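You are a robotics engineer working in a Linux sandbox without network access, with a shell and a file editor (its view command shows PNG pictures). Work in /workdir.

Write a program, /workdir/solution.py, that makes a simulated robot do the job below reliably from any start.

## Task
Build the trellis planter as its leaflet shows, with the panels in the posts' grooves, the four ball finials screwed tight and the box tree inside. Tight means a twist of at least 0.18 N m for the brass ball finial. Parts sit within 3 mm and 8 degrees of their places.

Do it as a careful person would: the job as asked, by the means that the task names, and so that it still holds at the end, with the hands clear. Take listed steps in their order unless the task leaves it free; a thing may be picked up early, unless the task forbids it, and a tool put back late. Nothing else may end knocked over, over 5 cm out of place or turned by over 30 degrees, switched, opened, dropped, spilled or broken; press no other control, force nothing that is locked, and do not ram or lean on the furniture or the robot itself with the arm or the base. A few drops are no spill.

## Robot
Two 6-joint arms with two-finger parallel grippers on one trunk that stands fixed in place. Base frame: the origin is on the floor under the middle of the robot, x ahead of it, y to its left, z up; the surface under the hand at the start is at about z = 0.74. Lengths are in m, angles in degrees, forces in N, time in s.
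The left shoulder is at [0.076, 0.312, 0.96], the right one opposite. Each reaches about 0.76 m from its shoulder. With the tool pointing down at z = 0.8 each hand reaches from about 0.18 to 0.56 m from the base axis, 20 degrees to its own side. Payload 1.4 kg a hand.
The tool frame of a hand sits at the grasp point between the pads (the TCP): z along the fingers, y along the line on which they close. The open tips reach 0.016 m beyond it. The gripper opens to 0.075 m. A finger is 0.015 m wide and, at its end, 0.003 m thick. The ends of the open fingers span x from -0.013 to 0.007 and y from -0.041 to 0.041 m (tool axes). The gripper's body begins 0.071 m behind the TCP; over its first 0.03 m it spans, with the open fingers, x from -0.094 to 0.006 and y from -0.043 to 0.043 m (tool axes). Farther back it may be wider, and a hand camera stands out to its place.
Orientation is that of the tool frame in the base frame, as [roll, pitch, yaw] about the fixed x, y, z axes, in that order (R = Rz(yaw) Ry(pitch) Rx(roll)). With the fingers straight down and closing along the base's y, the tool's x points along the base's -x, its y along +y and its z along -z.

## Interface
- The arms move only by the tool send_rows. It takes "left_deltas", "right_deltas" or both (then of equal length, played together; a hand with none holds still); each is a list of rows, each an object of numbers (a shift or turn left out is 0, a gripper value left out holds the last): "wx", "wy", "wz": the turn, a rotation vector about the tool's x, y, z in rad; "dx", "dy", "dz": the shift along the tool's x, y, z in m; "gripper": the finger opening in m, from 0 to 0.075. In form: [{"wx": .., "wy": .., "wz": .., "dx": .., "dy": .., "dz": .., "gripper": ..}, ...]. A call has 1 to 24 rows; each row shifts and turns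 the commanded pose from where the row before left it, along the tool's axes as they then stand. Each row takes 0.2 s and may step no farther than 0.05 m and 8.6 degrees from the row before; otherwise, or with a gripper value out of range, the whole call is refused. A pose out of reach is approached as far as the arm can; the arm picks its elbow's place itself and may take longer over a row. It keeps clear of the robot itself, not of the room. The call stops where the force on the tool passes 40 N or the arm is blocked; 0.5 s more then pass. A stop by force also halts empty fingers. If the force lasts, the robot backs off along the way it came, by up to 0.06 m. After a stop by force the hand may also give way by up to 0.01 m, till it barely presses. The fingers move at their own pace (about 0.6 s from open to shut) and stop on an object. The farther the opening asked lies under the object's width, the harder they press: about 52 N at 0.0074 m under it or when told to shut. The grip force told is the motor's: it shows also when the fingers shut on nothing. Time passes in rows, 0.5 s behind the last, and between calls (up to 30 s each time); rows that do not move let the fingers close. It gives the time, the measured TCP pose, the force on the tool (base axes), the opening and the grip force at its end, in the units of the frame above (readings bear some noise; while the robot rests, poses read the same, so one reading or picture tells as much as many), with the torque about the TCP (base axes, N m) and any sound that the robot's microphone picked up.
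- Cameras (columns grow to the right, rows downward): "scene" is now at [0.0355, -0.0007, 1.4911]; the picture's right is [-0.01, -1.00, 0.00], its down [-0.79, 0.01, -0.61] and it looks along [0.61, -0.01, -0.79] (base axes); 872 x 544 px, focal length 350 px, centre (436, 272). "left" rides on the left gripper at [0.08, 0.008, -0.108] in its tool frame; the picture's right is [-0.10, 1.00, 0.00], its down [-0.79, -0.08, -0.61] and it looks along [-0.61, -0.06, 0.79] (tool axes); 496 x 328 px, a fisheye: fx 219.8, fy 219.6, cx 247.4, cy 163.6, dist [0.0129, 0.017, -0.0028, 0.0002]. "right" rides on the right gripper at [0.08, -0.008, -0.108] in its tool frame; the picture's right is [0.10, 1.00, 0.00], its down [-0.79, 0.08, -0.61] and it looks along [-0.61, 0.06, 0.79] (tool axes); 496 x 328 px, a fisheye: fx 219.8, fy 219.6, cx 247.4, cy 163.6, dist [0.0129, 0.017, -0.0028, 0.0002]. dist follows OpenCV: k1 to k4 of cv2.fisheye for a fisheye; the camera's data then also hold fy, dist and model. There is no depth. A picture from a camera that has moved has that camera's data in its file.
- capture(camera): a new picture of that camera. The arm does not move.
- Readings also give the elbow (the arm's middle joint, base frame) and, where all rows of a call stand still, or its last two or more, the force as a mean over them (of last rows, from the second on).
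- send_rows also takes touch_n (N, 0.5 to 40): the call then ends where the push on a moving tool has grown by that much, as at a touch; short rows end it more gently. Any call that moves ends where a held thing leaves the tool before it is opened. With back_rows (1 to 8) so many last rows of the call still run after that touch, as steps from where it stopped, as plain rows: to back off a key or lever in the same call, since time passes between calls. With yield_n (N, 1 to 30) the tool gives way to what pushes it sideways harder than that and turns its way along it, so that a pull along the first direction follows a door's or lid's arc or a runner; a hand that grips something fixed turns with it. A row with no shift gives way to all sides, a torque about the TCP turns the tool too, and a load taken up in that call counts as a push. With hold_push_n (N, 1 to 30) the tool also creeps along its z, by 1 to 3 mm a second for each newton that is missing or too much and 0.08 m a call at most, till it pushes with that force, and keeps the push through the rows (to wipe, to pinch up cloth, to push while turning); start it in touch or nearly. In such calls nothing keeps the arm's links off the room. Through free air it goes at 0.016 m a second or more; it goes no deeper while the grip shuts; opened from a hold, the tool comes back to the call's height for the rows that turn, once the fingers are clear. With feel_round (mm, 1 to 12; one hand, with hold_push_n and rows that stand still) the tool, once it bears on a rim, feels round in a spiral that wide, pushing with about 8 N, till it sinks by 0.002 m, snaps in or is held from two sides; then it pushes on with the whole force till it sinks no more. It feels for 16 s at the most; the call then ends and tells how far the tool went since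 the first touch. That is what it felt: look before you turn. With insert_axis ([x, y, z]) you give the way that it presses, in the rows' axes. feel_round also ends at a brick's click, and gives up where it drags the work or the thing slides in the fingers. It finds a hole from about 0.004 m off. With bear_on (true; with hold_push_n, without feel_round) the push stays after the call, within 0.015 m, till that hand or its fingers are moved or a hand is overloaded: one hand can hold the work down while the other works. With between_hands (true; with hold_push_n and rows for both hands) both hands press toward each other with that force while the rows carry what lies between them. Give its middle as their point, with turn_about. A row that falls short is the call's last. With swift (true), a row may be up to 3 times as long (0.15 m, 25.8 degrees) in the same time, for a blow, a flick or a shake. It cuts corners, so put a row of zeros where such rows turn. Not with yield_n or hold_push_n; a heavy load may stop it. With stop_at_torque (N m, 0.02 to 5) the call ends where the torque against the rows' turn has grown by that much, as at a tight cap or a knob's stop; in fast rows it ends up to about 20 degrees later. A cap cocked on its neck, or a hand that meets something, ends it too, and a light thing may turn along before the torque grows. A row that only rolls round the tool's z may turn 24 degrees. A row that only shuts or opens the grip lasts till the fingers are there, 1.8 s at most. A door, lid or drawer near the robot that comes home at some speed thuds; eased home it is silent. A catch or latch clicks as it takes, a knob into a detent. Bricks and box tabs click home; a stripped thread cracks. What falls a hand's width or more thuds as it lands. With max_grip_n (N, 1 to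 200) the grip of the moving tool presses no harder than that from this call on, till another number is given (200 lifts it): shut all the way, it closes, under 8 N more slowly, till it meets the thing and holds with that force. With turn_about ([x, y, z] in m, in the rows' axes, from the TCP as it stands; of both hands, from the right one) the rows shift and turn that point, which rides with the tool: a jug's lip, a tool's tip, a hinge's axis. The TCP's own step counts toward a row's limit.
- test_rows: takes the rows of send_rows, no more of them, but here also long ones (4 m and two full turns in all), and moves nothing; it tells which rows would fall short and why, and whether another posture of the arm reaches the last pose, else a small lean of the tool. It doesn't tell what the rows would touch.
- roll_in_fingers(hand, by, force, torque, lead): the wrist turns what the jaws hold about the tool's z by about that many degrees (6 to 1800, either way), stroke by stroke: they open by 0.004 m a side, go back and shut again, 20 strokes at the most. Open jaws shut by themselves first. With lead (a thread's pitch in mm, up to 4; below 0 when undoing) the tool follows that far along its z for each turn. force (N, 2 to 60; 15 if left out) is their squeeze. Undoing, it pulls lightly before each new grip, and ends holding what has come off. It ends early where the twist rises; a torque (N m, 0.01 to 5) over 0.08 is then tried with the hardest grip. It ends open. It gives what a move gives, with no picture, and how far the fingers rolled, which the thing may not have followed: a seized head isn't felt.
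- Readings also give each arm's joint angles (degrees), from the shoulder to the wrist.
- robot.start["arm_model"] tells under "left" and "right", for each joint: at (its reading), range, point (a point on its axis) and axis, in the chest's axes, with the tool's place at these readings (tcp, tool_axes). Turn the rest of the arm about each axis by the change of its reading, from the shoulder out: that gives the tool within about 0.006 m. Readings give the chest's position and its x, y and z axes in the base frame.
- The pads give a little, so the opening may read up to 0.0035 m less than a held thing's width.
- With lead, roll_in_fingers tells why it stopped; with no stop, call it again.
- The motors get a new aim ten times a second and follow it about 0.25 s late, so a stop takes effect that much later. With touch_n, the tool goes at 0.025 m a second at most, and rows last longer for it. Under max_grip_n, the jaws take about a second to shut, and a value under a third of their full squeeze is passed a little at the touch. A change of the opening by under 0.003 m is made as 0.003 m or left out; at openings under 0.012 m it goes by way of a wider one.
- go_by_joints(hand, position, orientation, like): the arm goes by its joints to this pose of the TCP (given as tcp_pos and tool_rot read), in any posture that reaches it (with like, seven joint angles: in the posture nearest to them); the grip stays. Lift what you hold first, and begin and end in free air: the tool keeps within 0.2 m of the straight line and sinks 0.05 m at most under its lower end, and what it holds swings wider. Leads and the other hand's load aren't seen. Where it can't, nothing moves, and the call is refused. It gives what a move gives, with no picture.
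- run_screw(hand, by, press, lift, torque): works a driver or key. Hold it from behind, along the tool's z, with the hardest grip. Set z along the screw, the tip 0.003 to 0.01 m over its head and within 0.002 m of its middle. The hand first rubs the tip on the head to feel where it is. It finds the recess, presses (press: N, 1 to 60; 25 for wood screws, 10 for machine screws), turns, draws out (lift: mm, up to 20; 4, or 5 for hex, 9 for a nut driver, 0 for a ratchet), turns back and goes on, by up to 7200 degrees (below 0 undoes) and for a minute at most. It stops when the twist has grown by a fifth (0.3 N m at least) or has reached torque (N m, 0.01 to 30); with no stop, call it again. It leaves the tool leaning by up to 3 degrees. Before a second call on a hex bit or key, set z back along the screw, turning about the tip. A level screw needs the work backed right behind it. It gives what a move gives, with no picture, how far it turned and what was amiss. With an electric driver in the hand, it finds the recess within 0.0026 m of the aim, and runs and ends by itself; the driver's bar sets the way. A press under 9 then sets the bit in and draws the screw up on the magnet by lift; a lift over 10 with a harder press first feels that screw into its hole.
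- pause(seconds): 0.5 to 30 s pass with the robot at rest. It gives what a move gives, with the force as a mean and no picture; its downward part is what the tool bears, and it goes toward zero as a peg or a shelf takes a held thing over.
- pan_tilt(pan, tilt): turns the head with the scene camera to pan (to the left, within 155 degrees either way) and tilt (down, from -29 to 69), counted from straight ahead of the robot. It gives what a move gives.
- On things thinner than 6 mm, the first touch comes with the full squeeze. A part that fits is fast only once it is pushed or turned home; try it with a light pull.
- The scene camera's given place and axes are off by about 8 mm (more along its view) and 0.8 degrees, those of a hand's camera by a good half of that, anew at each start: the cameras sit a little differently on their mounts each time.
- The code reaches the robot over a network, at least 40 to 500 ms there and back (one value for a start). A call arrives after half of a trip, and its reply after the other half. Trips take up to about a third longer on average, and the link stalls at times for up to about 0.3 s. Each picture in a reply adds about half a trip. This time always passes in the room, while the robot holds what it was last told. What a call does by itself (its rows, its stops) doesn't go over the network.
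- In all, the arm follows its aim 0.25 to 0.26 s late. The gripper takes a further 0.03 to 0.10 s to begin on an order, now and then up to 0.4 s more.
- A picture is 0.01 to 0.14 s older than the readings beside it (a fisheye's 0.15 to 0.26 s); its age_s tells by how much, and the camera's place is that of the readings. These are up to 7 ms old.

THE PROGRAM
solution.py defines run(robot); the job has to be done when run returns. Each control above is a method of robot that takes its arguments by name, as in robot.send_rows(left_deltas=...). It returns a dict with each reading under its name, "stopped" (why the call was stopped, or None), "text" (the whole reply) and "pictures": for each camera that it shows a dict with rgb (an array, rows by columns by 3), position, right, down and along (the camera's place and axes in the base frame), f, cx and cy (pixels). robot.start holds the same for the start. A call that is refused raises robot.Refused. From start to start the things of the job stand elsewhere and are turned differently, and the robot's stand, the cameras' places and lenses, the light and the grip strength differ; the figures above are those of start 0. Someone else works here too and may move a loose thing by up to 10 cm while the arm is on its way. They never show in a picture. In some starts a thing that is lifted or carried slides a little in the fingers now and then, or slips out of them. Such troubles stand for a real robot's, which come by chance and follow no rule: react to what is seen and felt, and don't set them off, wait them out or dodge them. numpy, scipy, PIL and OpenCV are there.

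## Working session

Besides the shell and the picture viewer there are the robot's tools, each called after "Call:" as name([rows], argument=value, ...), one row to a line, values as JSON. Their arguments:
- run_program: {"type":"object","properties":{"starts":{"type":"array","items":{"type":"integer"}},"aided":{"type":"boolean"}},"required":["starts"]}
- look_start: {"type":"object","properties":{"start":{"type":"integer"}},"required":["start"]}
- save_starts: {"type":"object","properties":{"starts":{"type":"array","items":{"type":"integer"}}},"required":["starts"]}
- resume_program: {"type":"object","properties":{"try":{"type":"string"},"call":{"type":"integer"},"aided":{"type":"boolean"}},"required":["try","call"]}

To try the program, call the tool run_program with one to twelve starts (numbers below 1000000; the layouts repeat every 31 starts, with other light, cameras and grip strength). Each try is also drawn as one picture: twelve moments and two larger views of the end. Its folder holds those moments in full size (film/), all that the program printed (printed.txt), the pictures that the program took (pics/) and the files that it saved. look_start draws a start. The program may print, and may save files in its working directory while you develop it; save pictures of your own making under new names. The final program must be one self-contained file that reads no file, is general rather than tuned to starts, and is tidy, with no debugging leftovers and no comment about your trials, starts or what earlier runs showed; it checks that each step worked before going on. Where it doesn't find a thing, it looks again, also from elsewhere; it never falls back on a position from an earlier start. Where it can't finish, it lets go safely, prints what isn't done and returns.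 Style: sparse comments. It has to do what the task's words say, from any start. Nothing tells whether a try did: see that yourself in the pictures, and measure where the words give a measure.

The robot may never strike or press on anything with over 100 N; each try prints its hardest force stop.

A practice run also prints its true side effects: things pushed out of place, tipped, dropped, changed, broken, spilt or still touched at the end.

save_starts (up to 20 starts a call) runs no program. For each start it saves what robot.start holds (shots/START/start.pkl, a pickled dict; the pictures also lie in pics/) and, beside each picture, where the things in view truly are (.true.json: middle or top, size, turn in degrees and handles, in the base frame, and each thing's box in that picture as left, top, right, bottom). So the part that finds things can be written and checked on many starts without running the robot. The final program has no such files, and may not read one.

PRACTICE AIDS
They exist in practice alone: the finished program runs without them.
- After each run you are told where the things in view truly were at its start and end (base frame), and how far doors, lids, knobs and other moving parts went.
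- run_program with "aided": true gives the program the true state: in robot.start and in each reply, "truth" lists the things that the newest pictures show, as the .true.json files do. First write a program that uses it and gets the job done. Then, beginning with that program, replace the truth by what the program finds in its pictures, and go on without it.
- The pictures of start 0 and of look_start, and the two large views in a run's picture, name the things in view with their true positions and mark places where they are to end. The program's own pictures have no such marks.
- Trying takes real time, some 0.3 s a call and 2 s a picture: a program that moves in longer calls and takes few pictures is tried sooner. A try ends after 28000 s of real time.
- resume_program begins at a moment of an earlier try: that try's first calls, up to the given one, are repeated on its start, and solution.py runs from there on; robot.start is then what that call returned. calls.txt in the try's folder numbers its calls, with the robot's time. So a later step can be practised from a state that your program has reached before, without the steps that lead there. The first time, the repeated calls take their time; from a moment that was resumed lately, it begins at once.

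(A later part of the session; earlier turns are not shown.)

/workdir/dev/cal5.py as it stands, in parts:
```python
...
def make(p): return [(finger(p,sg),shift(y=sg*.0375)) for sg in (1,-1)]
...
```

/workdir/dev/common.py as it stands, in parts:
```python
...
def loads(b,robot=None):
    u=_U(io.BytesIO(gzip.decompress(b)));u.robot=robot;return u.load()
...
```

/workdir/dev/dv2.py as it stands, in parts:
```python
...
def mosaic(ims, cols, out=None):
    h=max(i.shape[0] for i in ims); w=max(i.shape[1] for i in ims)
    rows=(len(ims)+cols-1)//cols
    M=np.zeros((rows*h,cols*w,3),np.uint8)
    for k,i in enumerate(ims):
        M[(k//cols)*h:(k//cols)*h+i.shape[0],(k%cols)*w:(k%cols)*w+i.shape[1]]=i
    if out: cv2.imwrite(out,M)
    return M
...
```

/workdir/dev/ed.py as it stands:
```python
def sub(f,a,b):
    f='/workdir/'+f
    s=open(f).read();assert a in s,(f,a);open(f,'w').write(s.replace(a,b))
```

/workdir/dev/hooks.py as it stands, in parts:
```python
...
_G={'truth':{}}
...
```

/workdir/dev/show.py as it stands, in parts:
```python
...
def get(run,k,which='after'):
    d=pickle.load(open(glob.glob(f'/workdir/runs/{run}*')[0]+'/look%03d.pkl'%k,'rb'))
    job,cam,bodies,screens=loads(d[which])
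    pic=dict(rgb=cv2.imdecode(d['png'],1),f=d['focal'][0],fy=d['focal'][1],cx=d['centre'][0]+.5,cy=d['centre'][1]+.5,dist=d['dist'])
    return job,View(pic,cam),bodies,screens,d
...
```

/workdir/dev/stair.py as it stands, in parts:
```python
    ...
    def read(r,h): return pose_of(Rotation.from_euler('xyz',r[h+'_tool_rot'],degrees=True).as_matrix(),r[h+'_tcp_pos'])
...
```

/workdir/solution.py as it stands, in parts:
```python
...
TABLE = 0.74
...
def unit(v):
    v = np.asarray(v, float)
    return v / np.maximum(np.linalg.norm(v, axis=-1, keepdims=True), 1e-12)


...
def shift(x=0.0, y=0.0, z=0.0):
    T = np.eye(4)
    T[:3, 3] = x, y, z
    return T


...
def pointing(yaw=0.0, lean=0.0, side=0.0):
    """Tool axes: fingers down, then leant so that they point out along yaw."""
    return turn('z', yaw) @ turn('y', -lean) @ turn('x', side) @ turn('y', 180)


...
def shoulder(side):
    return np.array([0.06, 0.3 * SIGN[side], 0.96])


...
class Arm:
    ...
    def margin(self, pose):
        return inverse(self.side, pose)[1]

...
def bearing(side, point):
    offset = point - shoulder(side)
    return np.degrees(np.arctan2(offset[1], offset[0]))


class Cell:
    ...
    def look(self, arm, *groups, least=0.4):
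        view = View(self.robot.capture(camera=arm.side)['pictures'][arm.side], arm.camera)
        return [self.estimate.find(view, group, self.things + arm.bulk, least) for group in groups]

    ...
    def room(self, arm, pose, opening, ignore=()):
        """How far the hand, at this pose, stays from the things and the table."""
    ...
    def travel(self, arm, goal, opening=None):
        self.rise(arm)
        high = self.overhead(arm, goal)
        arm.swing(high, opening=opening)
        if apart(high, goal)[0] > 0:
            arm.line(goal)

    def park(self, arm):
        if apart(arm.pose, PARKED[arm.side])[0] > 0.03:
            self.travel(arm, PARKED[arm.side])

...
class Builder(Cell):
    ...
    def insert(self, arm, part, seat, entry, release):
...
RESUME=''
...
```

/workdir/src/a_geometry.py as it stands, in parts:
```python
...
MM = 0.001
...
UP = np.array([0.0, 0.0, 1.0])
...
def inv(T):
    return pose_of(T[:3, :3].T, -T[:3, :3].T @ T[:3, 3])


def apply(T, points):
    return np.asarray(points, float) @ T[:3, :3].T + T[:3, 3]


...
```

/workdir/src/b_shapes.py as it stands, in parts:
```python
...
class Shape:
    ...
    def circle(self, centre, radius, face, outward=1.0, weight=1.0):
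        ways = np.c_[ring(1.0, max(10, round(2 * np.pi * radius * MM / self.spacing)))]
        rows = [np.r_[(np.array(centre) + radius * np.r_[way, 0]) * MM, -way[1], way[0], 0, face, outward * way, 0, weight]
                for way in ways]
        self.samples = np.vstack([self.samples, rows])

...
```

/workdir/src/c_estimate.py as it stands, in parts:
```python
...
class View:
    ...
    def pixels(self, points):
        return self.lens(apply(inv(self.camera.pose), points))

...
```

```bash
cd /workdir && cat src/f_job.py src/g_build.py
```

```text
# ---------------------------------------------------------------- the work cell

PARKED = {side: shift(0.25, 0.46 * sign, 0.98) @ pointing(25 * sign) for side, sign in SIGN.items()}
TRAVEL_FLOOR = TABLE + 0.165
NUDGE = doubt((1.0, 1.0, 0), (0, 0, 0.6))


def raised(pose, height):
    return shift(z=height) @ pose


def bearing(side, point):
    offset = point - shoulder(side)
    return np.degrees(np.arctan2(offset[1], offset[0]))


class Cell:
    """The robot and what it knows of the things on the table."""

    def __init__(self, robot):
        self.robot, self.estimate, self.things = robot, Estimate(), []
        self.arms = {side: Arm(robot, side, self.estimate) for side in SIGN}

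    def add(self, kind, parent, local, spread, pivot=(0.0, 0.0, 0.0)):
        thing = self.estimate.forget(Frame(parent, local, SHAPES[kind], pivot), spread)
        self.things.append(thing)
        return thing

    def look(self, arm, *groups, least=0.4):
        view = View(self.robot.capture(camera=arm.side)['pictures'][arm.side], arm.camera)
        return [self.estimate.find(view, group, self.things + arm.bulk, least) for group in groups]

    def calibrate(self, arm):
        """Finds where the hand's camera really sits, from its own fingers."""
        for opening in (FULL_OPENING, 30 * MM, 50 * MM):
            arm.grip(opening)
            view = View(self.robot.capture(camera=arm.side)['pictures'][arm.side], arm.camera)
            self.estimate.find(view, arm.outlines, ())

    def room(self, arm, pose, opening, ignore=()):
        """How far the hand, at this pose, stays from the things and the table."""
        points = np.vstack([apply(t.pose, t.shape.skin) for t in self.things if t not in ignore and t is not arm.held])
        points = points[np.linalg.norm(points - pose[:3, 3], axis=1) < 0.22]
        places = [shift(y=opening / 2), shift(y=-opening / 2), np.eye(4), arm.housing.local]
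        least = 1.0
        for piece, place in zip([*arm.bulk, arm.housing], places):
            if len(points):
                least = min(least, piece.shape.distance(apply(inv(pose @ place), points)))
            if piece not in arm.fingers:
                least = min(least, apply(pose @ place, piece.shape.skin)[:, 2].min() - TABLE)
        return least

    def overhead(self, arm, pose):
        """A pose near this one at which the hand and its load clear the planter."""
        points = [apply(pose @ piece.local, piece.shape.skin) for piece in (*arm.bulk, arm.housing, arm.held) if piece]
        pose = raised(pose, max(TRAVEL_FLOOR - np.vstack(points)[:, 2].min(), 0))
        inward = unit((shoulder(arm.side) - pose[:3, 3]) * [1, 1, 0]) * 5 * MM
        for _ in range(40):
            if arm.margin(pose) > 5:
                break
            pose = shift(*inward) @ pose
        return pose

    def rise(self, arm):
        high = self.overhead(arm, arm.pose)
        if apart(high, arm.pose)[0] > 8 * MM:
            arm.line(high)

    def travel(self, arm, goal, opening=None):
        self.rise(arm)
        high = self.overhead(arm, goal)
        arm.swing(high, opening=opening)
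        if apart(high, goal)[0] > 0:
            arm.line(goal)

    def park(self, arm):
        if apart(arm.pose, PARKED[arm.side])[0] > 0.03:
            self.travel(arm, PARKED[arm.side])

    def choose(self, options):
        """The best of (cost, choice) pairs."""
        cost, choice = min(options, key=lambda option: option[0], default=(np.inf, None))
        if cost >= UNFIT:
            raise Trouble('the hand cannot get at it')
        return choice

    def strain(self, arm, poses, opening=None, ignore=()):
        """A cost for tool poses that are near the limits of reach or close to other things."""
        margin = min(arm.margin(pose) for pose in poses)
        if margin < 2.5:
            return UNFIT
        cost = max(16 - margin, 0) ** 2 / 16
        if opening is not None:
            room = min(self.room(arm, pose, opening, ignore) for pose in poses) / MM
            cost += UNFIT if room < 1 else max(14 - room, 0) ** 2 / 6
        return cost


UNFIT = 1000.0


# ---------------------------------------------------------------- the job

BUILD_SPOT = np.array([0.29, 0.0])


def corner(index, height, yaw=0.0):
    """A pose on one of the base's rods; a post at yaw 0 has its grooves facing its neighbours."""
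    return turn('z', 90 * index) @ standing(-ROD_OFFSET, -ROD_OFFSET, height, yaw)


def side_of(index):
    return turn('z', 90 * index) @ standing(0, -ROD_OFFSET, SLAB_TOP)


class Builder(Cell):

    def planter(self):
        return [self.base] + [thing for thing in self.things if thing.parent is self.base]

    def plan_slide(self):
        """A way for the base across the table to where both hands reach all over it."""
        others = np.vstack([apply(t.pose, t.shape.skin) for t in self.things if t not in self.planter()])
        x0, y0, yaw0 = *self.base.at[:2], yaw_of(self.base.pose)
        states = np.array(list(itertools.product(np.arange(-12, 13) * 0.01, np.arange(-4, 5) * 8.0))) + [y0, yaw0]
        change = np.abs(states[:, None] - states[None]) / [0.01, 8.0]
        effort = np.where((change <= [2.1, 1.1]).all(2), 0.3 * (change ** 2).sum(2), UNFIT)
        cost, routes, ends = effort[len(states) // 2] * UNFIT, [[self.base.pose]] * len(states), []
        for x in np.arange(x0 - 0.02, 0.2, -0.02):
            poses = [standing(x, y, TABLE, yaw) for y, yaw in states]
            room = np.array([self.table_room(pose, others) for pose in poses]) / MM
            total = cost[None] + effort
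            routes = [routes[i] + [pose] for i, pose in zip(total.argmin(1), poses)]
            cost = total.min(1) + np.maximum(22 - room, 0) ** 2 / 20
            final = cost + (np.hypot(x - BUILD_SPOT[0], states[:, 0] - BUILD_SPOT[1]) / 0.01) ** 2
            ends.append((final.min(), routes[final.argmin()]))
        return self.choose(ends)

    def table_room(self, pose, others):
        near = np.abs(apply(inv(pose), others)[:, :2]).max(1).min() - 76 * MM
        return min(near, self.table_margin(apply(pose, np.c_[square(76 * MM), np.zeros(4)])).min())

    def slide_base(self):
        route = self.plan_slide()
        options = []
        for arm, rod, quarter, lean in itertools.product(self.arms.values(), range(4), range(4), (20, 25, 30, 35, 40)):
            hold = corner(rod, 92 * MM) @ pointing(90 * quarter, lean)
            poses = [pose @ hold for pose in route[::4] + route[-1:]]
            cost = self.strain(arm, [raised(poses[0], 0.06)]) + self.strain(arm, poses[:1], 0.03)
            if cost < UNFIT:
                cost += self.strain(arm, poses, 0.03, [self.base]) + poses[0][0, 3] * 100 + lean / 10
                options.append((cost, (arm, hold)))
        arm, hold = self.choose(options)
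        self.travel(arm, raised(self.base.pose @ hold, 0.09), 0.04)
        self.look(arm, [self.base])
        arm.line(raised(self.base.pose @ hold, 0.06))
        self.look(arm, [self.base])
        arm.line(self.base.pose @ hold)
        self.look(arm, [self.base])
        arm.grip(0)
        hold = inv(self.base.pose) @ arm.pose
        arm.haul([pose @ hold for pose in route[2:-1:2] + route[-1:]])
        print('drag', brief(route[-1]), brief(arm.pose @ inv(hold)), arm.gap, truth_of('slate base'))
        self.base.local = arm.pose @ inv(hold)
        self.base.local = standing(*self.base.at[:2], TABLE, yaw_of(self.base.pose))
        self.estimate.loosen(self.base, doubt((8, 8, 0), (0, 0, 6)))
        arm.grip(0.04)
        self.look(arm, [self.base])
        arm.line(raised(self.base.pose @ hold, 0.06))
        self.look(arm, [self.base])
        self.park(arm)

    def take(self, arm, part, hold, opening, company, spread, grasp=None):
        """Picks a part up; `hold` is the tool's pose in the part's frame."""
        gentle = grasp is not None and apart(grasp, hold)[1] > 2
        grasp = hold if grasp is None else grasp
        self.travel(arm, raised(part.pose @ grasp, 0.04), opening)
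        self.look(arm, company)
        arm.line(raised(part.pose @ grasp, 0.022))
        self.look(arm, company)
        arm.line(part.pose @ grasp)
        print('at grip', brief(inv(part.pose @ grasp) @ arm.pose))
        arm.grip(0, 6 if gentle else 200)
        print('gripped', brief(inv(part.pose @ grasp) @ arm.pose), arm.gap, truth_of(part))
        local = inv(arm.pose) @ part.pose
        part.parent, part.local, arm.held = arm.tool, inv(hold), part
        part.pivot = shift(*hold[:3, 3])
        self.estimate.forget(part, spread)
        arm.line(raised(arm.pose, 0.024), speed=0.01)
        if gentle:
            print('lifted', arm.gap, truth_of(part))
            arm.grip(0)
        self.look(arm, [part])
        print('in hand', brief(hold @ part.local), 'expected', brief(hold @ local), arm.gap)

    def insert(self, arm, part, seat, entry, release):
        def goal(height):
            return raised(self.base.pose @ seat, height) @ inv(part.local)
        self.travel(arm, goal(entry + 0.02))
        self.estimate.loosen(self.base, NUDGE)
        self.look(arm, self.planter(), [part])
        for attempt in range(5):
            arm.line(goal(entry + 0.008))
            self.look(arm, self.planter(), [part])
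            print('hover', brief(inv(self.base.pose @ seat) @ part.pose), truth_of(part, self.base))
            arm.line(goal(entry - 0.008), free=False)
            miss = inv(self.base.pose @ seat) @ part.pose
            print('stroke', brief(miss), truth_of(part, self.base))
            if miss[2, 3] < entry - 0.004:
                break
            self.look(arm, self.planter(), [part])
            print('blocked', brief(inv(self.base.pose @ seat) @ part.pose))
            arm.line(goal(entry + 0.015))
        else:
            raise Trouble('it does not go in')
        for height in np.linspace(entry - 0.008, release, 5)[1:]:
            arm.line(goal(height), free=False, speed=0.01)
            print('down', height, brief(inv(self.base.pose @ seat) @ part.pose))
        arm.relax()
        arm.grip(arm.gap + 0.016)
        part.parent, part.local, arm.held = self.base, seat, None
        part.pivot = np.eye(4)
        self.estimate.forget(part, doubt((0.3, 0.3, 2), (0.2, 0.2, 2)))
        self.estimate.loosen(self.base, NUDGE)
        arm.line(raised(arm.pose, 0.045))
        self.look(arm, self.planter())
        print('seated', brief(inv(seat) @ part.local), truth_of(part, self.base))

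    def set_post(self, post):
        arm, options = self.arms['left'], []
        for index, quarter, lean in itertools.product(self.open_corners, range(4), (10, 15, 20, 25, 30, 35)):
            hold = shift(z=POST_LENGTH - 7 * MM) @ pointing(90 * quarter, lean) @ shift(x=3 * MM)
            cost = self.strain(arm, [raised(post.pose @ hold, h) for h in (0, 0.05)], 0.042, [post])
            place = self.base.pose @ corner(index, SLAB_TOP) @ hold
            if cost < UNFIT:
                cost += self.strain(arm, [raised(place, STUD_TOP - SLAB_TOP + 0.02)])
                for release in (0.002, 0.008, 0.014) if cost < UNFIT else ():
                    total = cost + self.strain(arm, [raised(place, release)], 0.04) + lean / 5 + release * 500
                    options.append((total + 3 * abs(wrap(yaw_of(place) - yaw_of(post.pose @ hold) + 20)) / 10, (index, hold, release, lean)))
        index, hold, release, lean = self.choose(options)
        print('post plan', index, lean, release)
        company = [t for t in self.posts + self.panels if t.parent is self.rack]
        self.take(arm, post, hold, 0.042, company, doubt(1.0, 1.2))
        self.insert(arm, post, corner(index, SLAB_TOP), STUD_TOP - SLAB_TOP, release)
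        self.open_corners.remove(index)

    def set_panel(self, panel):
        arm, options = self.arms['left'], []
        for index, half, lean, slant in itertools.product(self.open_sides, range(2), (0, 10, 20), (0, 3, 6, 8, 10, 12)):
            hold = shift(z=PANEL_HEIGHT - 3 * MM) @ pointing(180 * half, lean) @ shift(x=8 * MM)
            away = np.sign((panel.at - shoulder(arm.side)) @ panel.pose[:3, 1])
            grasp = shift(z=PANEL_HEIGHT - 10 * MM) @ turn('x', away * slant) @ shift(z=10 * MM - PANEL_HEIGHT) @ hold
            cost = self.strain(arm, [raised(panel.pose @ grasp, h) for h in (0, 0.04)], 0.03, [panel]) + 4 * slant
            for flip in (0, 180) if cost < UNFIT else ():
                seat = side_of(index) @ turn('z', flip)
                place = self.base.pose @ seat @ hold
                total = cost + self.strain(arm, [raised(place, POST_LENGTH + 0.02)]) + lean / 5
                if total < UNFIT:
                    options.append((total + self.strain(arm, [place], 0.024), (index, seat, hold, grasp, lean, slant)))
        index, seat, hold, grasp, lean, slant = self.choose(options)
        print('panel plan', index, lean, slant)
        company = [t for t in self.panels if t.parent is self.rack] + [self.rack]
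        self.take(arm, panel, hold, 0.03, company, doubt((1.5, 0.4, 1.5), (0.5, 1.5, 0.5)), grasp)
        self.insert(arm, panel, seat, POST_LENGTH, 0.001)
        self.open_sides.remove(index)

    def prepare(self):
        for arm in self.arms.values():
            self.park(arm)
            self.calibrate(arm)
        self.survey()
        self.open_corners, self.open_sides = [0, 1, 2, 3], [0, 1, 2, 3]

    def steps(self):
        yield 'prepare', self.prepare
        yield 'base', self.slide_base
        for i in range(4):
            yield f'post {i + 1}', lambda i=i: self.set_post(self.posts[i])
        for i in range(4):
            yield f'panel {i + 1}', lambda i=i: self.set_panel(self.panels[i])
```

```bash
cd /workdir && cat dev/hooks.py dev/make.py dev/common.py dev/show.py dev/dv2.py dev/ed.py; ls old; cat shots/0/pics/000_scene.true.json | head -c 5000
```

```text
import traceback
_G={'truth':{}}
class _Rec:
    def __init__(s,robot):
        s._r=robot;s.start=robot.start;s.Refused=robot.Refused;s.n=0
    def __getattr__(s,name):
        f=getattr(s._r,name)
        def call(**k):
            r=f(**k);s.n+=1
            ex=[l for l in r.get('text','').split('\n') if l and not l.startswith(('time:','left_','right_','chest','head pan','left joints allow','right joints allow'))]
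            if name!='capture' and (ex or r.get('stopped')): print('   !!',s.n,name,r.get('stopped'),ex)
            if r.get('truth') is not None: _G['truth']=r['truth']
            _G['last']=r
            return r
        return call
def truth_of(thing,base=None):
    if not _G['truth']: return ''
    if isinstance(thing,str): return [(t['centre'],t['yaw'],t['tilt']) for t in _G['truth'] if t['name']==thing]
    kind=[k for k,s in SHAPES.items() if s is thing.shape][0]
    h={'post':.043,'panel':.0425,'rim':.005,'finial':.0165,'tree':.0975,'base':.0665}[kind]
    c=apply(thing.pose,[0,0,h]);T=[t for t in _G['truth'] if kind in t['name']]
    if not T: return ''
    t=min(T,key=lambda t:np.linalg.norm(t['centre']-c))
    b=[t for t in _G['truth'] if t['name']=='slate base']
    if base is None or not b: return 'TRUE %s yaw %s tilt %s'%(t['centre'],t['yaw'],t['tilt'])
    B=standing(*b[0]['centre'][:2],TABLE+h,b[0]['yaw'])
    return 'TRUE %s yaw %.0f tilt %s'%(np.round(apply(inv(B),t['centre'])*1000,1),wrap(t['yaw']-b[0]['yaw'],90),t['tilt'])
_find=Estimate.find
def _find2(self,view,bodies,screens,least=0.4):
    job=_G['job'];_G['k']=_G.get('k',0)+1
    blob=dumps((job,view.camera,bodies,screens))
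    before=[inv(view.camera.pose)@b.pose for b in bodies[:1]];t0=_time.process_time()
    a=_find(self,view,bodies,screens,least)
    kinds='+'.join(sorted({([k for k,s in SHAPES.items() if s is b.shape]+['finger'])[0] for b in bodies}))
    d=step_between(before[0]@bodies[0].pivot,inv(view.camera.pose)@bodies[0].pose@bodies[0].pivot)
    print('   look %d call %d %s %.2f moved %s %s (%.1fs)'%(_G['k'],job.robot.n,kinds,a,np.round(d[:3]*1000,1),np.round(np.degrees(d[3:]),1),_time.process_time()-t0))
    pickle.dump(dict(blob=blob,after=dumps((job,view.camera,bodies,screens)),png=cv2.imencode('.png',view.rgb.astype(np.uint8))[1],focal=view.focal,centre=view.centre,dist=view.dist,truth=_G['truth'],kinds=kinds,a=a),open('look%03d.pkl'%_G['k'],'wb'))
    return a
Estimate.find=_find2
_follow=Arm.follow
_moves=[]
def _follow2(self,path,**k):
    start=self.joints;sag,fr=self.sag.copy(),self.friction.copy()
    r=_follow(self,path,**k)
    _moves.append(dict(side=self.side,start=start,path=np.array(path),end=self.joints,sag=sag,friction=fr,k=k,n=_G['job'].robot.n,held=None if self.held is None else [n for n,s in SHAPES.items() if s is self.held.shape][0],force=np.r_[_G['last'][self.side+'_force'],_G['last'][self.side+'_moment']]))
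    return r
Arm.follow=_follow2
def _truth_survey(self):
    th={}
    for t in self.robot.capture(camera='scene')['truth']: th.setdefault(t['name'],[]).append(t)
    rng=np.random.default_rng(0);flat=doubt((8,8,.3),(.1,.1,2))
    def P(t,z=TABLE,dy=0): return standing(*(np.array(t['centre'][:2])+rng.normal(0,.004,2)),z,t['yaw']+dy)
    self.base=self.add('base',None,P(th['slate base'][0]),flat)
    p=th['trellis panel'];c=np.mean([t['centre'] for t in p],0)
    self.rack=self.add('rack',None,P(dict(centre=c,yaw=p[0]['yaw']),dy=90)@shift(y=-.13),flat)
    self.posts=[self.add('post',self.rack,standing((k-1.5)*.058,0,.008,90*k-90),doubt((.5,.5,.2),(.2,.2,1))) for k in range(4)]
    self.panels=[self.add('panel',self.rack,standing((k-1.5)*.058,.13,.0097,-90),doubt((.5,.5,.3),(1,.2,.5))) for k in range(4)]
    R=P(th['square top rim'][0])
    self.rest=self.add('rest',None,R,flat*0);self.rim=self.add('rim',None,raised(R,.017),flat)
    self.finials=[self.add('finial',None,P(t),doubt((8,8,.2),0)) for t in th['brass ball finial']]
    self.tree=self.add('tree',None,P(th['potted box tree'][0]),doubt((8,8,.2),0))
if not hasattr(Builder,'survey'):
    Builder.survey=_truth_survey
    Builder.table_margin=lambda self,p:p[:,0]-.19
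def run(robot):
    np.set_printoptions(suppress=True,linewidth=200,precision=3)
    rec=_Rec(robot)
    if RESUME:
        job,rec.n,first=loads(base64.b64decode(RESUME),rec);_G['k']=500
    else: job,first=Builder(rec),None
    _G['job']=job
    try:
        for name,step in job.steps():
            if first and name!=first: continue
            first=None
            print('==',name,'call',rec.n);open('state_%s.bin'%name.replace(' ',''),'wb').write(dumps((job,rec.n,name)))
            if name==STOP: break
            step()
        else: open('state_end.bin','wb').write(dumps((job,rec.n,'end')));print('== end call',rec.n)
    except Exception: traceback.print_exc(file=__import__('sys').stdout)
    for a in job.arms.values(): print(a.side,'errors',a.errors.local,'friction',a.friction,'sag',a.sag)
    pickle.dump(_moves,open('moves.pkl','wb'))
"""make.py [stop] [state file] : dev build; make.py final : clean build"""
import sys,glob,base64
src=''.join(open(f).read() for f in sorted(glob.glob('/workdir/src/*.py')))
if sys.argv[1:2]==['final']: open('/workdir/solution.py','w').write(src);sys.exit()
stop=sys.argv[1] if len(sys.argv)>1 else ''
res=base64.b64encode(open(sys.argv[2],'rb').read()).decode() if len(sys.argv)>2 else ''
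src+=open('/workdir/dev/common.py').read()+'\nSTOP=%r\nRESUME=%r\n'%(stop,res)+open('/workdir/dev/hooks.py').read()
open('/workdir/solution.py','w').write(src);compile(src,'s','exec')

# ================= dev only
import pickle, gzip, io, base64, time as _time
def _shapes():
    return {id(s):k for k,s in SHAPES.items()}
class _P(pickle.Pickler):
    def persistent_id(self,o):
        if isinstance(o,type) and globals().get(o.__name__) is o and o.__name__[0]!='_' and o.__name__ not in('Rotation','ConvexHull'): return ('c',o.__name__)
        if type(o).__name__=='_Rec': return ('r','')
        if type(o).__name__=='Shape' and id(o) in _shapes(): return ('s',_shapes()[id(o)])
class _U(pickle.Unpickler):
    robot=None
    def persistent_load(self,p):
        return globals()[p[1]] if p[0]=='c' else SHAPES[p[1]] if p[0]=='s' else self.robot
def dumps(o):
    b=io.BytesIO();_P(b,4).dump(o);return gzip.compress(b.getvalue(),1)
def loads(b,robot=None):
    u=_U(io.BytesIO(gzip.decompress(b)));u.robot=robot;return u.load()
def overlay(view,bodies,screens,s=2):
    im=cv2.resize((255*(np.clip(view.rgb,0,255)/255)**.75).astype(np.uint8)[...,::-1],None,fx=s,fy=s,interpolation=cv2.INTER_CUBIC)
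    for b in bodies:
        e=Edges(view,b,screens).measure(1.4)
        if not len(e.uv): continue
        for p,k in zip(e.uv,(np.abs(e.misses())<1)&(e.strength>.3)):
            cv2.circle(im,tuple(np.int32((p+.5)*s*16-8).tolist()),10 if s<3 else 16,(255,255,0) if k else (255,0,255),-1,cv2.LINE_AA,4)
    return im
def brief(T):
    r=Rotation.from_matrix(T[:3,:3]).as_euler('xyz',degrees=True)
    return '[%.1f %.1f %.1f | %.1f %.1f %.1f]'%(*(T[:3,3]*1000),*r)
"""show.py run k1 k2 ... [-s scale] [-b x0,y0,x1,y1] [-c cols] [-r refit] [-n no overlay]"""
from dv2 import *
import argparse
globals().update(load('abcdefg'))
def get(run,k,which='after'):
    d=pickle.load(open(glob.glob(f'/workdir/runs/{run}*')[0]+'/look%03d.pkl'%k,'rb'))
    job,cam,bodies,screens=loads(d[which])
    pic=dict(rgb=cv2.imdecode(d['png'],1),f=d['focal'][0],fy=d['focal'][1],cx=d['centre'][0]+.5,cy=d['centre'][1]+.5,dist=d['dist'])
    return job,View(pic,cam),bodies,screens,d
if __name__=='__main__':
    p=argparse.ArgumentParser();p.add_argument('run');p.add_argument('k',nargs='+',type=int);p.add_argument('-s',type=float,default=1.5);p.add_argument('-b');p.add_argument('-c',type=int,default=2);p.add_argument('-r',action='store_true');p.add_argument('-n',action='store_true');p.add_argument('-p',action='store_true')
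    a=p.parse_args();ims=[]
    for k in a.k:
        job,v,bodies,screens,d=get(a.run,k,'blob' if a.r or a.p else 'after')
        if a.r: print(k,job.estimate.find(v,bodies,screens),d['a'])
        im=overlay(v,[] if a.n else bodies,screens,a.s)
        if a.b:
            b=[int(float(x)*a.s) for x in a.b.split(',')];im=im[b[1]:b[3],b[0]:b[2]].copy()
        cv2.putText(im,'%d %.2f'%(k,d['a']),(4,16),0,.55,(0,255,255),1,cv2.LINE_AA);ims.append(im)
    mosaic(ims,min(a.c,len(ims)),'/workdir/v/a.png')
import glob,pickle,json,sys,os,gzip,io
import cv2,numpy as np
def load(names,dev=True):
    g={'__name__':'sol'}
    for f in sorted(glob.glob('/workdir/src/*.py')):
        if os.path.basename(f)[0] in names: exec(compile(open(f).read(),f,'exec'),g)
    if dev: exec(compile(open('/workdir/dev/common.py').read(),'common','exec'),g)
    g.pop('__name__')
    return g
def mosaic(ims, cols, out=None):
    h=max(i.shape[0] for i in ims); w=max(i.shape[1] for i in ims)
    rows=(len(ims)+cols-1)//cols
    M=np.zeros((rows*h,cols*w,3),np.uint8)
    for k,i in enumerate(ims):
        M[(k//cols)*h:(k//cols)*h+i.shape[0],(k%cols)*w:(k%cols)*w+i.shape[1]]=i
    if out: cv2.imwrite(out,M)
    return M
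def truth(st):
    th={}
    for t in json.load(open(f'/workdir/shots/{st}/pics/000_scene.true.json'))['things']: th.setdefault(t['name'],[]).append(t)
    return th
np.set_printoptions(suppress=True,linewidth=190,precision=2)
def sub(f,a,b):
    f='/workdir/'+f
    s=open(f).read();assert a in s,(f,a);open(f,'w').write(s.replace(a,b))
a_geometry.py
b_shapes.py
d_vision.py
{"time_s": 0.0, "things": [{"name": "slate base", "centre": [0.524, 0.031, 0.807], "size": [0.152, 0.152, 0.133], "yaw": -89.0, "tilt": 0, "foot_top_z": [0.74, 0.873], "box": [387, 249, 451, 327]}, {"name": "grooved corner post", "centre": [0.454, 0.304, 0.791], "size": [0.024, 0.024, 0.086], "yaw": -100.0, "tilt": 0, "foot_top_z": [0.748, 0.834], "box": [286, 299, 311, 329]}, {"name": "trellis panel", "centre": [0.477, 0.432, 0.792], "size": [0.095, 0.006, 0.085], "yaw": -100.0, "tilt": 0, "foot_top_z": [0.75, 0.835], "box": [219, 291, 271, 316]}, {"name": "grooved corner post", "centre": [0.511, 0.294, 0.791], "size": [0.024, 0.024, 0.086], "yaw": -10.0, "tilt": 0, "foot_top_z": [0.748, 0.834], "box": [297, 279, 320, 308]}, {"name": "trellis panel", "centre": [0.534, 0.422, 0.792], "size": [0.095, 0.006, 0.085], "yaw": -100.0, "tilt": 0, "foot_top_z": [0.75, 0.835], "box": [232, 271, 282, 296]}, {"name": "grooved corner post", "centre": [0.568, 0.284, 0.791], "size": [0.024, 0.024, 0.086], "yaw": 80.0, "tilt": 0, "foot_top_z": [0.748, 0.834], "box": [307, 260, 328, 289]}, {"name": "trellis panel", "centre": [0.591, 0.412, 0.792], "size": [0.095, 0.006, 0.085], "yaw": -100.0, "tilt": 0, "foot_top_z": [0.75, 0.835], "box": [245, 253, 291, 278]}, {"name": "grooved corner post", "centre": [0.625, 0.273, 0.791], "size": [0.024, 0.024, 0.086], "yaw": 170.0, "tilt": 0, "foot_top_z": [0.748, 0.834], "box": [316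, 243, 336, 272]}, {"name": "trellis panel", "centre": [0.648, 0.401, 0.792], "size": [0.095, 0.006, 0.085], "yaw": -100.0, "tilt": 0, "foot_top_z": [0.75, 0.835], "box": [256, 236, 301, 261]}, {"name": "square top rim", "centre": [0.46, -0.157, 0.762], "size": [0.142, 0.142, 0.01], "yaw": -99.0, "tilt": 0, "foot_top_z": [0.757, 0.767], "box": [464, 290, 527, 351]}, {"name": "potted box tree", "centre": [0.645, -0.251, 0.838], "size": [0.078, 0.078, 0.195], "yaw": -94.0, "tilt": 0, "foot_top_z": [0.74, 0.935], "box": [512, 208, 549, 272]}, {"name": "brass ball finial", "centre": [0.429, -0.28, 0.756], "size": [0.027, 0.025, 0.033], "yaw": -66.0, "tilt": 0, "foot_top_z": [0.74, 0.773], "box": [545, 325, 557, 338]}, {"name": "brass ball finial", "centre": [0.335, -0.364, 0.756], "size": [0.027, 0.025, 0.033], "yaw": -105.0, "tilt": 0, "foot_top_z": [0.74, 0.773], "box": [590, 362, 604, 376]}, {"name": "brass ball finial", "centre": [0.52, -0.306, 0.756], "size": [0.027, 0.025, 0.033], "yaw": -75.0, "tilt": 0, "foot_top_z": [0.74, 0.773], "box": [548, 293, 559, 305]}, {"name": "brass ball finial", "centre": [0.53, -0.382, 0.756], "size": [0.027, 0.025, 0.033], "yaw": -115.0, "tilt": 0, "foot_top_z": [0.74, 0.773], "box": [577, 289, 588, 302]}, {"name": "glass drip pan", "centre": [0.433, 0.555, 0.75], "size": [0.056, 0.056, 0.021], "yaw": -90.0, "tilt": 0, "foot_top_z": [0.74, 0.761], "box": [180, 318, 208, 341]}]}
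```

View /workdir/start0/pics/000_scene.png

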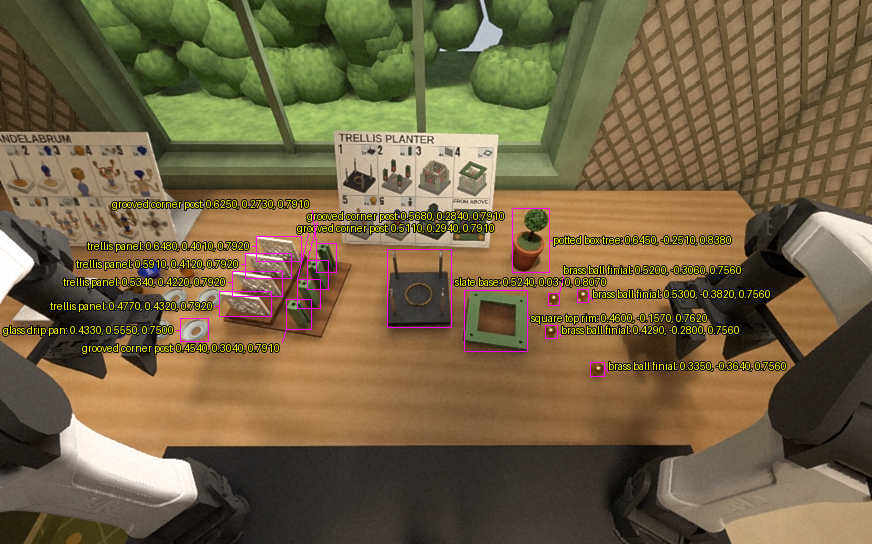

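```bash
cd /workdir && cat > dev/make.py <<'E'
"""make.py [stop] [state file] [first step] [extra file] : dev build; make.py final : clean build"""
import sys,glob,base64
src=''.join(open(f).read() for f in sorted(glob.glob('/workdir/src/*.py')))
if sys.argv[1:2]==['final']: open('/workdir/solution.py','w').write(src);sys.exit()
a=sys.argv[1:]+['']*4
res=base64.b64encode(open(a[1],'rb').read()).decode() if a[1] else ''
src+=open('/workdir/dev/common.py').read()+'\nSTOP=%r\nRESUME=%r\nFIRST=%r\n'%(a[0],res,a[2])+open('/workdir/dev/hooks.py').read()
if a[3]: src+=open(a[3]).read()
open('/workdir/solution.py','w').write(src);compile(src,'s','exec')
E
python - <<'E'
import sys;sys.path.insert(0,'dev')
from ed import sub
sub('dev/hooks.py',"job,rec.n,first=loads(base64.b64decode(RESUME),rec);_G['k']=500","job,rec.n,first=loads(base64.b64decode(RESUME),rec);_G['k']=500;first=FIRST or first")
E
cat > dev/x_tour.py <<'E'
def _tour(self):
    arm=self.arms['right']
    self.park(self.arms['left'])
    def go(p,h,lean,groups,dy=0):
        T=shift(*p[:2],TABLE+h)@pointing(bearing('right',p)+dy,lean)
        print('margin',arm.margin(T),'room',self.room(arm,T,.075))
        if arm.margin(T)<3 or self.room(arm,T,.075)<.008: return
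        self.travel(arm,T,.075);self.look(arm,*groups,least=.55)
    go(self.rim.at,.12,15,[[self.rim]])
    go(self.rim.at,.07,25,[[self.rim]])
    go(self.rim.at+[-.08,0,0],.08,40,[[self.rim]])
    go(self.rim.at+[0,-.06,0],.08,25,[[self.rim]],45)
    for f in self.finials[:2]:
        go(f.at,.09,20,[[f]]);go(f.at,.06,30,[[f]]);go(f.at,.025,30,[[f]])
    w=unit((self.tree.at-shoulder('right'))*[1,1,0])
    go(self.tree.at-.12*w,.2,45,[[self.tree]])
    go(self.tree.at-.07*w,.22,45,[[self.tree]])
    go(self.tree.at-.13*w,.13,60,[[self.tree]])
    self.park(arm)
    self.robot.capture(camera='scene')
Builder.steps=lambda self:[('tour',lambda:_tour(self))]
E
python dev/make.py '' runs/012_start19/state_end.bin tour dev/x_tour.py; tail -3 runs/012_start19/calls.txt | cut -c1-200
```

```text
241 474.5 s send_rows
242 477.0 s send_rows
243 477.1 s capture
```

Call:
resume_program(try="012_start19", call=243, aided=true)

```text
start 19: the program ran to its end; ended at 591 s after 50 calls; force stops 0; side effects: none; picture: runs/013_start19/film.png
truly, at the start (base frame, m): slate base middle [0.51, -0.007, 0.807], turned -92.0 degrees; grooved corner post middle [0.379, 0.192, 0.791], turned -83.0 degrees; trellis panel middle [0.364, 0.321, 0.792], turned -83.0 degrees; grooved corner post middle [0.437, 0.199, 0.791], turned 7.0 degrees; trellis panel middle [0.422, 0.328, 0.792], turned -83.0 degrees; grooved corner post middle [0.494, 0.205, 0.791], turned 97.0 degrees; trellis panel middle [0.48, 0.335, 0.792], turned -83.0 degrees; grooved corner post middle [0.552, 0.212, 0.791], turned -173.0 degrees; trellis panel middle [0.537, 0.341, 0.792], turned -83.0 degrees; square top rim middle [0.424, -0.192, 0.762], turned -97.0 degrees; potted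 box tree middle [0.616, -0.243, 0.838], turned -77.0 degrees; brass ball finial middle [0.291, -0.273, 0.756], turned -100.0 degrees; brass ball finial middle [0.522, -0.369, 0.756], turned -76.0 degrees; brass ball finial middle [0.399, -0.337, 0.756], turned -57.0 degrees; brass ball finial middle [0.517, -0.308, 0.756], turned -94.0 degrees; panel rack middle [0.457, 0.277, 0.753], turned -83.0 degrees
truly, at the end (base frame, m): slate base middle [0.302, -0.023, 0.807], turned -107.0 degrees; grooved corner post middle [0.265, 0.047, 0.809], turned -108.0 degrees; trellis panel middle [0.247, -0.007, 0.808], turned -107.0 degrees; grooved corner post middle [0.232, -0.06, 0.809], turned -17.0 degrees; trellis panel middle [0.319, 0.03, 0.808], turned -17.0 degrees; grooved corner post middle [0.339, -0.093, 0.809], turned 73.0 degrees; trellis panel middle [0.286, -0.076, 0.808], turned -17.0 degrees; grooved corner post middle [0.372, 0.014, 0.809], turned 159.0 degrees; trellis panel middle [0.354, -0.04, 0.808], turned -107.0 degrees; square top rim middle [0.424, -0.193, 0.762], turned -96.0 degrees; potted box tree middle [0.616, -0.243, 0.838], turned -77.0 degrees; brass ball finial middle [0.291, -0.273, 0.756], turned -100.0 degrees; brass ball finial middle [0.522, -0.369, 0.756], turned -76.0 degrees; brass ball finial middle [0.399, -0.337, 0.756], turned -57.0 degrees; brass ball finial middle [0.517, -0.308, 0.756], turned -94.0 degrees; glass drip pan middle [0.433, 0.555, 0.75], turned -90.0 degrees
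== tour call 243
margin 44.62268095113529 room 0.05026918399613872
   look 501 call 249 rim 0.88 moved [ 2.1  5.9 -0.1] [ 0.1 -0.1  1.2] (0.2s)
margin 52.803997554187035 room 0.019494786587887288
   look 502 call 253 rim 0.90 moved [-0.7 -0.3  0.1] [ 0.1 -0.   0.2] (0.1s)
margin 21.933306239552934 room 0.025042209752017888
   look 503 call 257 rim 0.86 moved [1.4 0.5 0.1] [-0.1  0.1 -0.1] (0.1s)
margin 51.39845877960407 room 0.027424716789521866
   look 504 call 261 rim 0.89 moved [-0.6  0.   0.1] [0.  0.2 0.1] (0.1s)
margin 28.975909123439266 room 0.036523203377662364
   look 505 call 265 finial 0.56 moved [ 4.5 -2.9  0.2] [ 0. -0. -0.] (0.1s)
margin 14.77768127113356 room 0.025001121239647817
   !! 268 send_rows None ["right hand out of reach, approached as far as the arm can: row 8 (row 8: the arm would meet the robot's body; short by 0.01 m and 0.0 degrees)"]
   look 506 call 269 finial 0.65 moved [0.1 0.1 0.3] [ 0.1  0.  -0. ] (0.1s)
margin 11.678219308505533 room 0.02499986007282834
   !! 272 send_rows None ["right hand out of reach, approached as far as the arm can: row 9 (row 9: the arm would meet the robot's body; short by 0.017 m and 0.0 degrees)"]
   look 507 call 273 finial 0.62 moved [ 0.5 -1.6 -0.6] [-0.2 -0.   0. ] (0.1s)
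margin 35.716006628305195 room 0.0307309435625346
   !! 274 send_rows None ["right hand out of reach, approached as far as the arm can: row 3 (row 3: the arm would meet the robot's body; short by 0.013 m and 0.0 degrees)"]
   look 508 call 277 finial 0.77 moved [-4.5  1.1  3.4] [ 0.4 -0.2  0. ] (0.1s)
margin 44.62960197733184 room 0.017559122114778072
   look 509 call 281 finial 0.73 moved [-0.1 -0.2 -0.2] [-0.  0. -0.] (0.1s)
margin 45.4286340318917 room 0.005615380131094956
margin 50.41010643697544 room 0.0809700180555461
   look 510 call 284 tree 0.64 moved [0.2 9.7 3.2] [ 0.4 -0.1  0. ] (0.1s)
margin 41.36687211447671 room 0.0460411668113274
   look 511 call 287 tree 0.53 moved [0. 0. 0.] [0. 0. 0.] (0.1s)
margin 35.128329976875534 room 0.053316469116379786
   look 512 call 290 tree 0.70 moved [-0.9  2.7  4. ] [ 0.5 -0.   0.1] (0.1s)
== end call 293
left errors [-1.07   0.348  0.075  0.862 -1.148 -0.9  ] friction [0.445 1.45  0.952 0.772 0.753 0.753] sag [ 0.075  0.014 -0.227  0.034  0.035  0.03 ]
right errors [-0.192  0.615 -0.247  0.085 -0.026  0.273] friction [0.382 1.65  1.65  1.32  0.722 0.528] sag [ 0.124 -3.334 -4.746  4.456  0.005  0.065]
```

```bash
cd /workdir && python dev/show.py 013 501 502 503 504 -s 1.5 && cp v/a.png v/b.png && python dev/show.py 013 507 509 -s 5 -b 160,90,300,200 && cp v/a.png v/c.png && python dev/show.py 013 510 511 512 -s 2 -b 120,0,360,328 -c 3
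```

```text
(no output)
```

View /workdir/v/b.png

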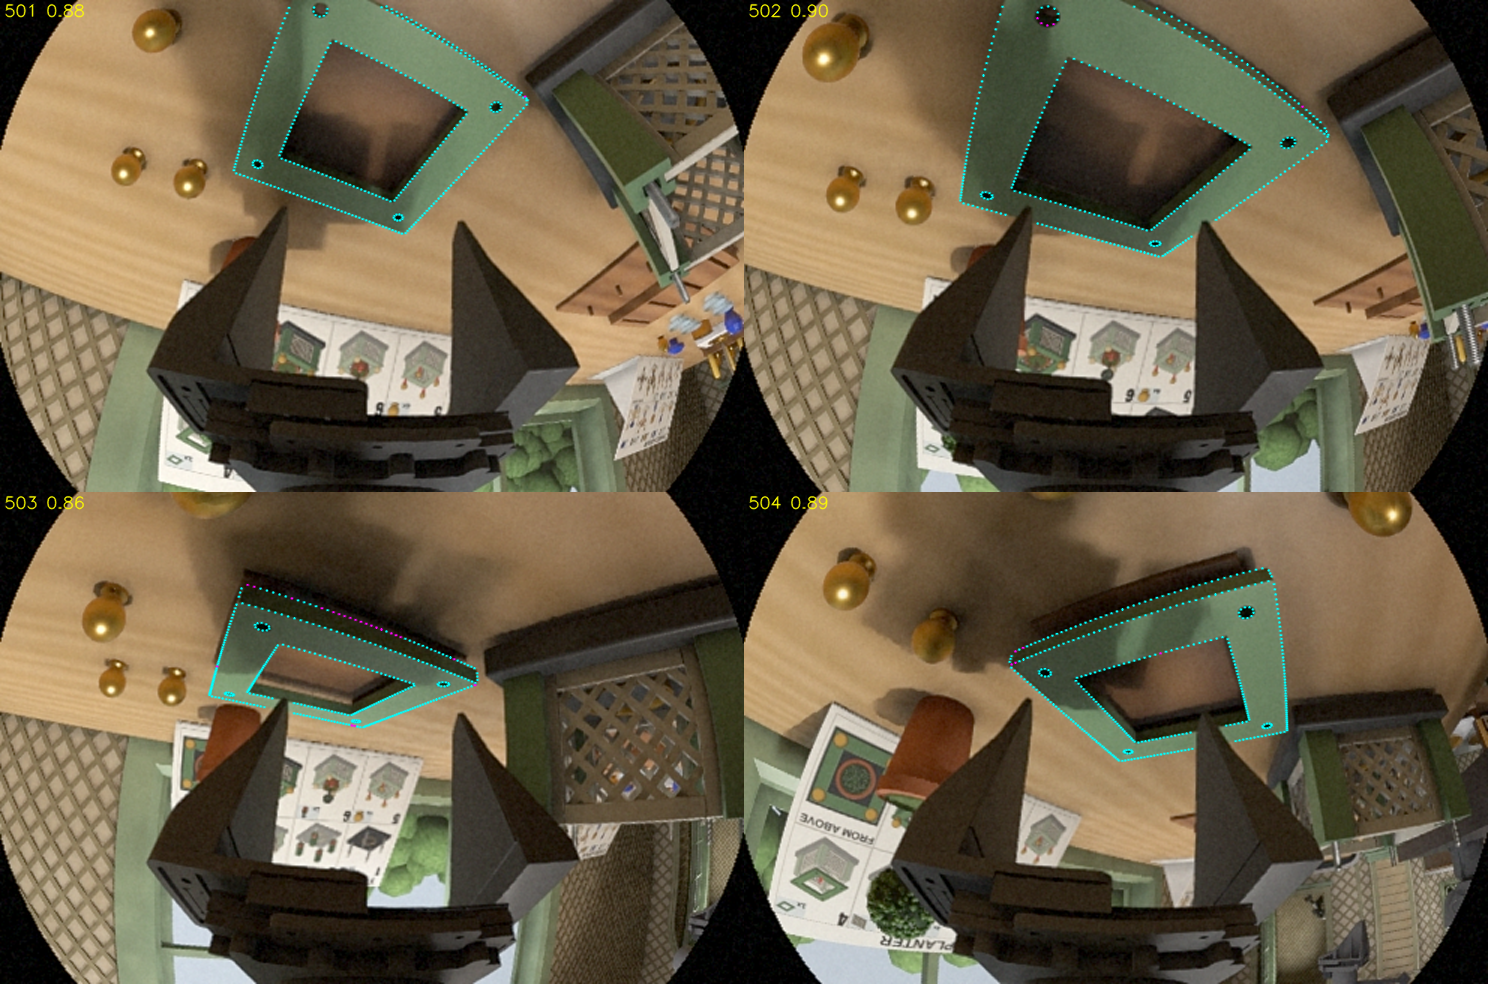

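View /workdir/v/c.png

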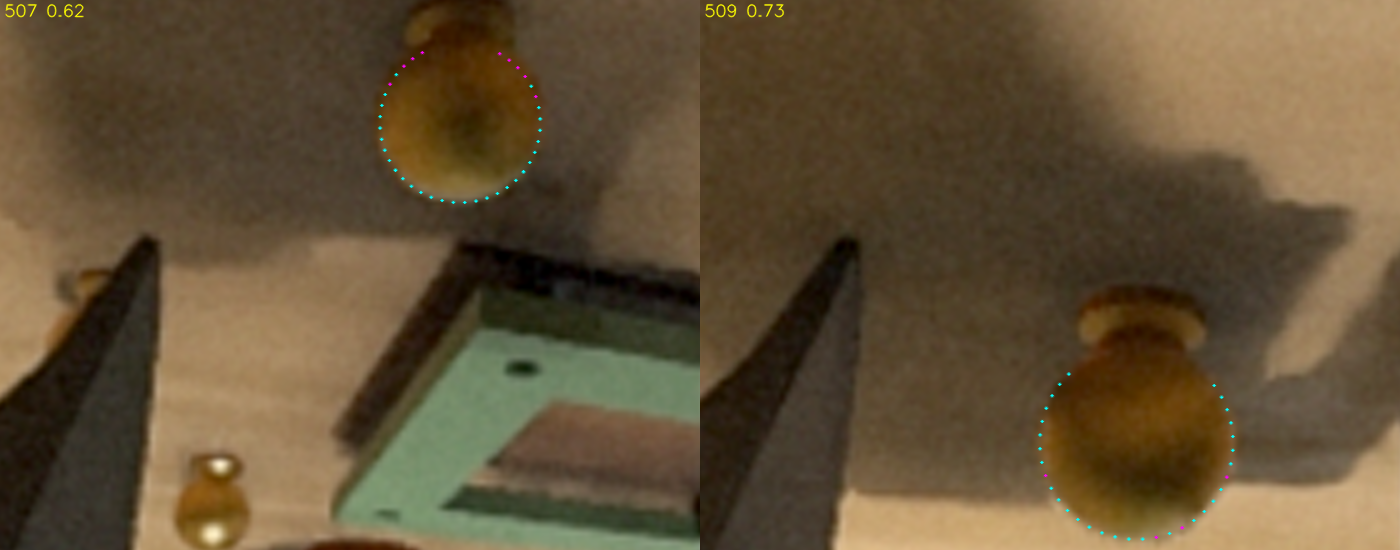

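View /workdir/v/a.png

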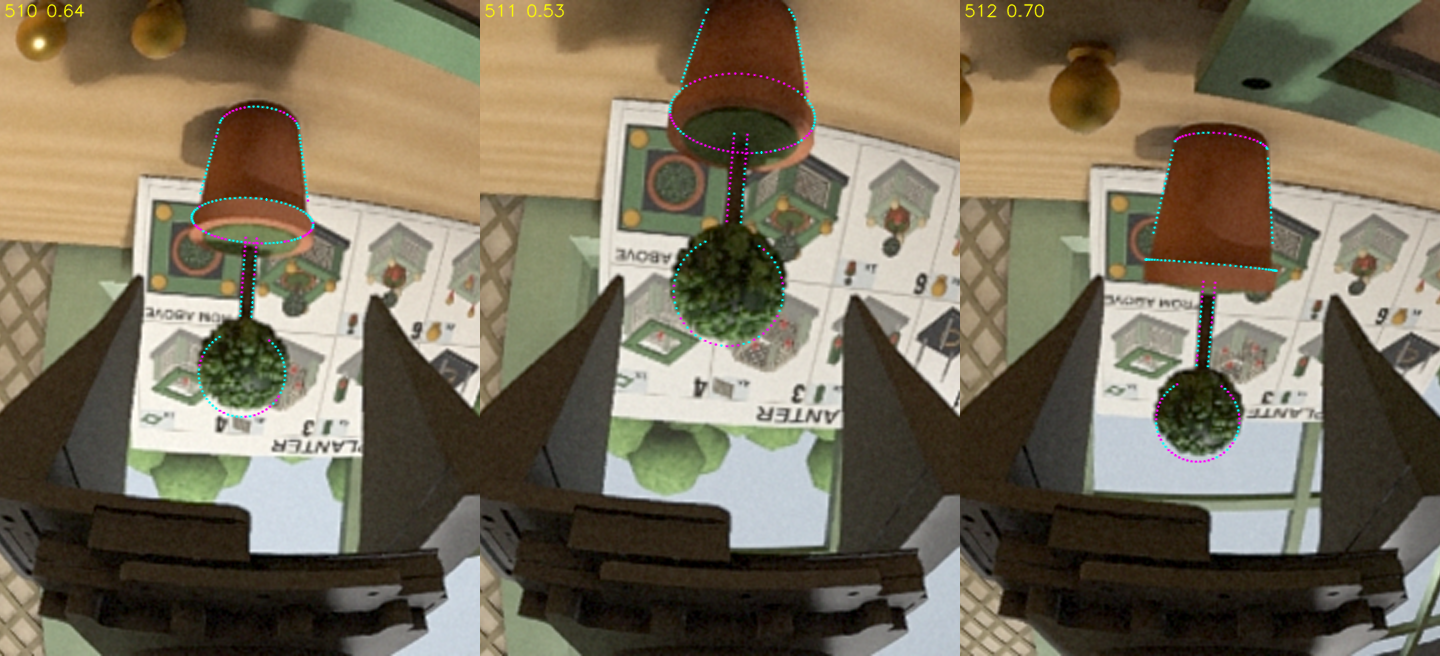

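```bash
cd /workdir && cat > dev/side.py <<'E'
from show import *
def side(run,k,half,z0,z1,s,step=10,which='after',body=0):
    job,v,bodies,screens,d=get(run,k,which)
    P=bodies[body].pose;eye=apply(inv(P),v.camera.at);w=unit(np.cross(UP,eye*[1,1,0]))
    print(k,'eye dist/height',np.hypot(*eye[:2])*1000,eye[2]*1000, 'at',P[:3,3])
    a,z=np.meshgrid(np.arange(-half,half,1/s),np.arange(z1,z0,-1/s))
    uv=v.pixels(apply(P,(a[...,None]*w+z[...,None]*UP)*MM))
    im=cv2.remap(v.rgb,uv.astype(np.float32),None,cv2.INTER_CUBIC)
    im=(255*(np.clip(im,0,255)/255)**.7).astype(np.uint8)[...,::-1].copy()
    for zz in range(0,int(z1),step):
        y=int((z1-zz)*s);cv2.putText(im,str(zz),(0,y),0,.35,(0,255,255),1)
        for aa in range(-(half//step)*step,half,step): cv2.circle(im,(int((aa+half)*s),y),1,(255,255,0),-1)
    return im
if __name__=='__main__':
    mosaic([side('013',512,50,-15,205,4),side('013',510,50,-15,205,4),side('013',509,18,-12,43,16,5)],3,'v/a.png')
E
python dev/side.py
```

```text
512 eye dist/height 261.143465100892 76.73808664492199 at [ 0.62 -0.24  0.74]
510 eye dist/height 265.3438125262646 176.67780584354463 at [ 0.62 -0.24  0.74]
509 eye dist/height 133.29524905994708 70.91762879876573 at [ 0.52 -0.37  0.74]
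```

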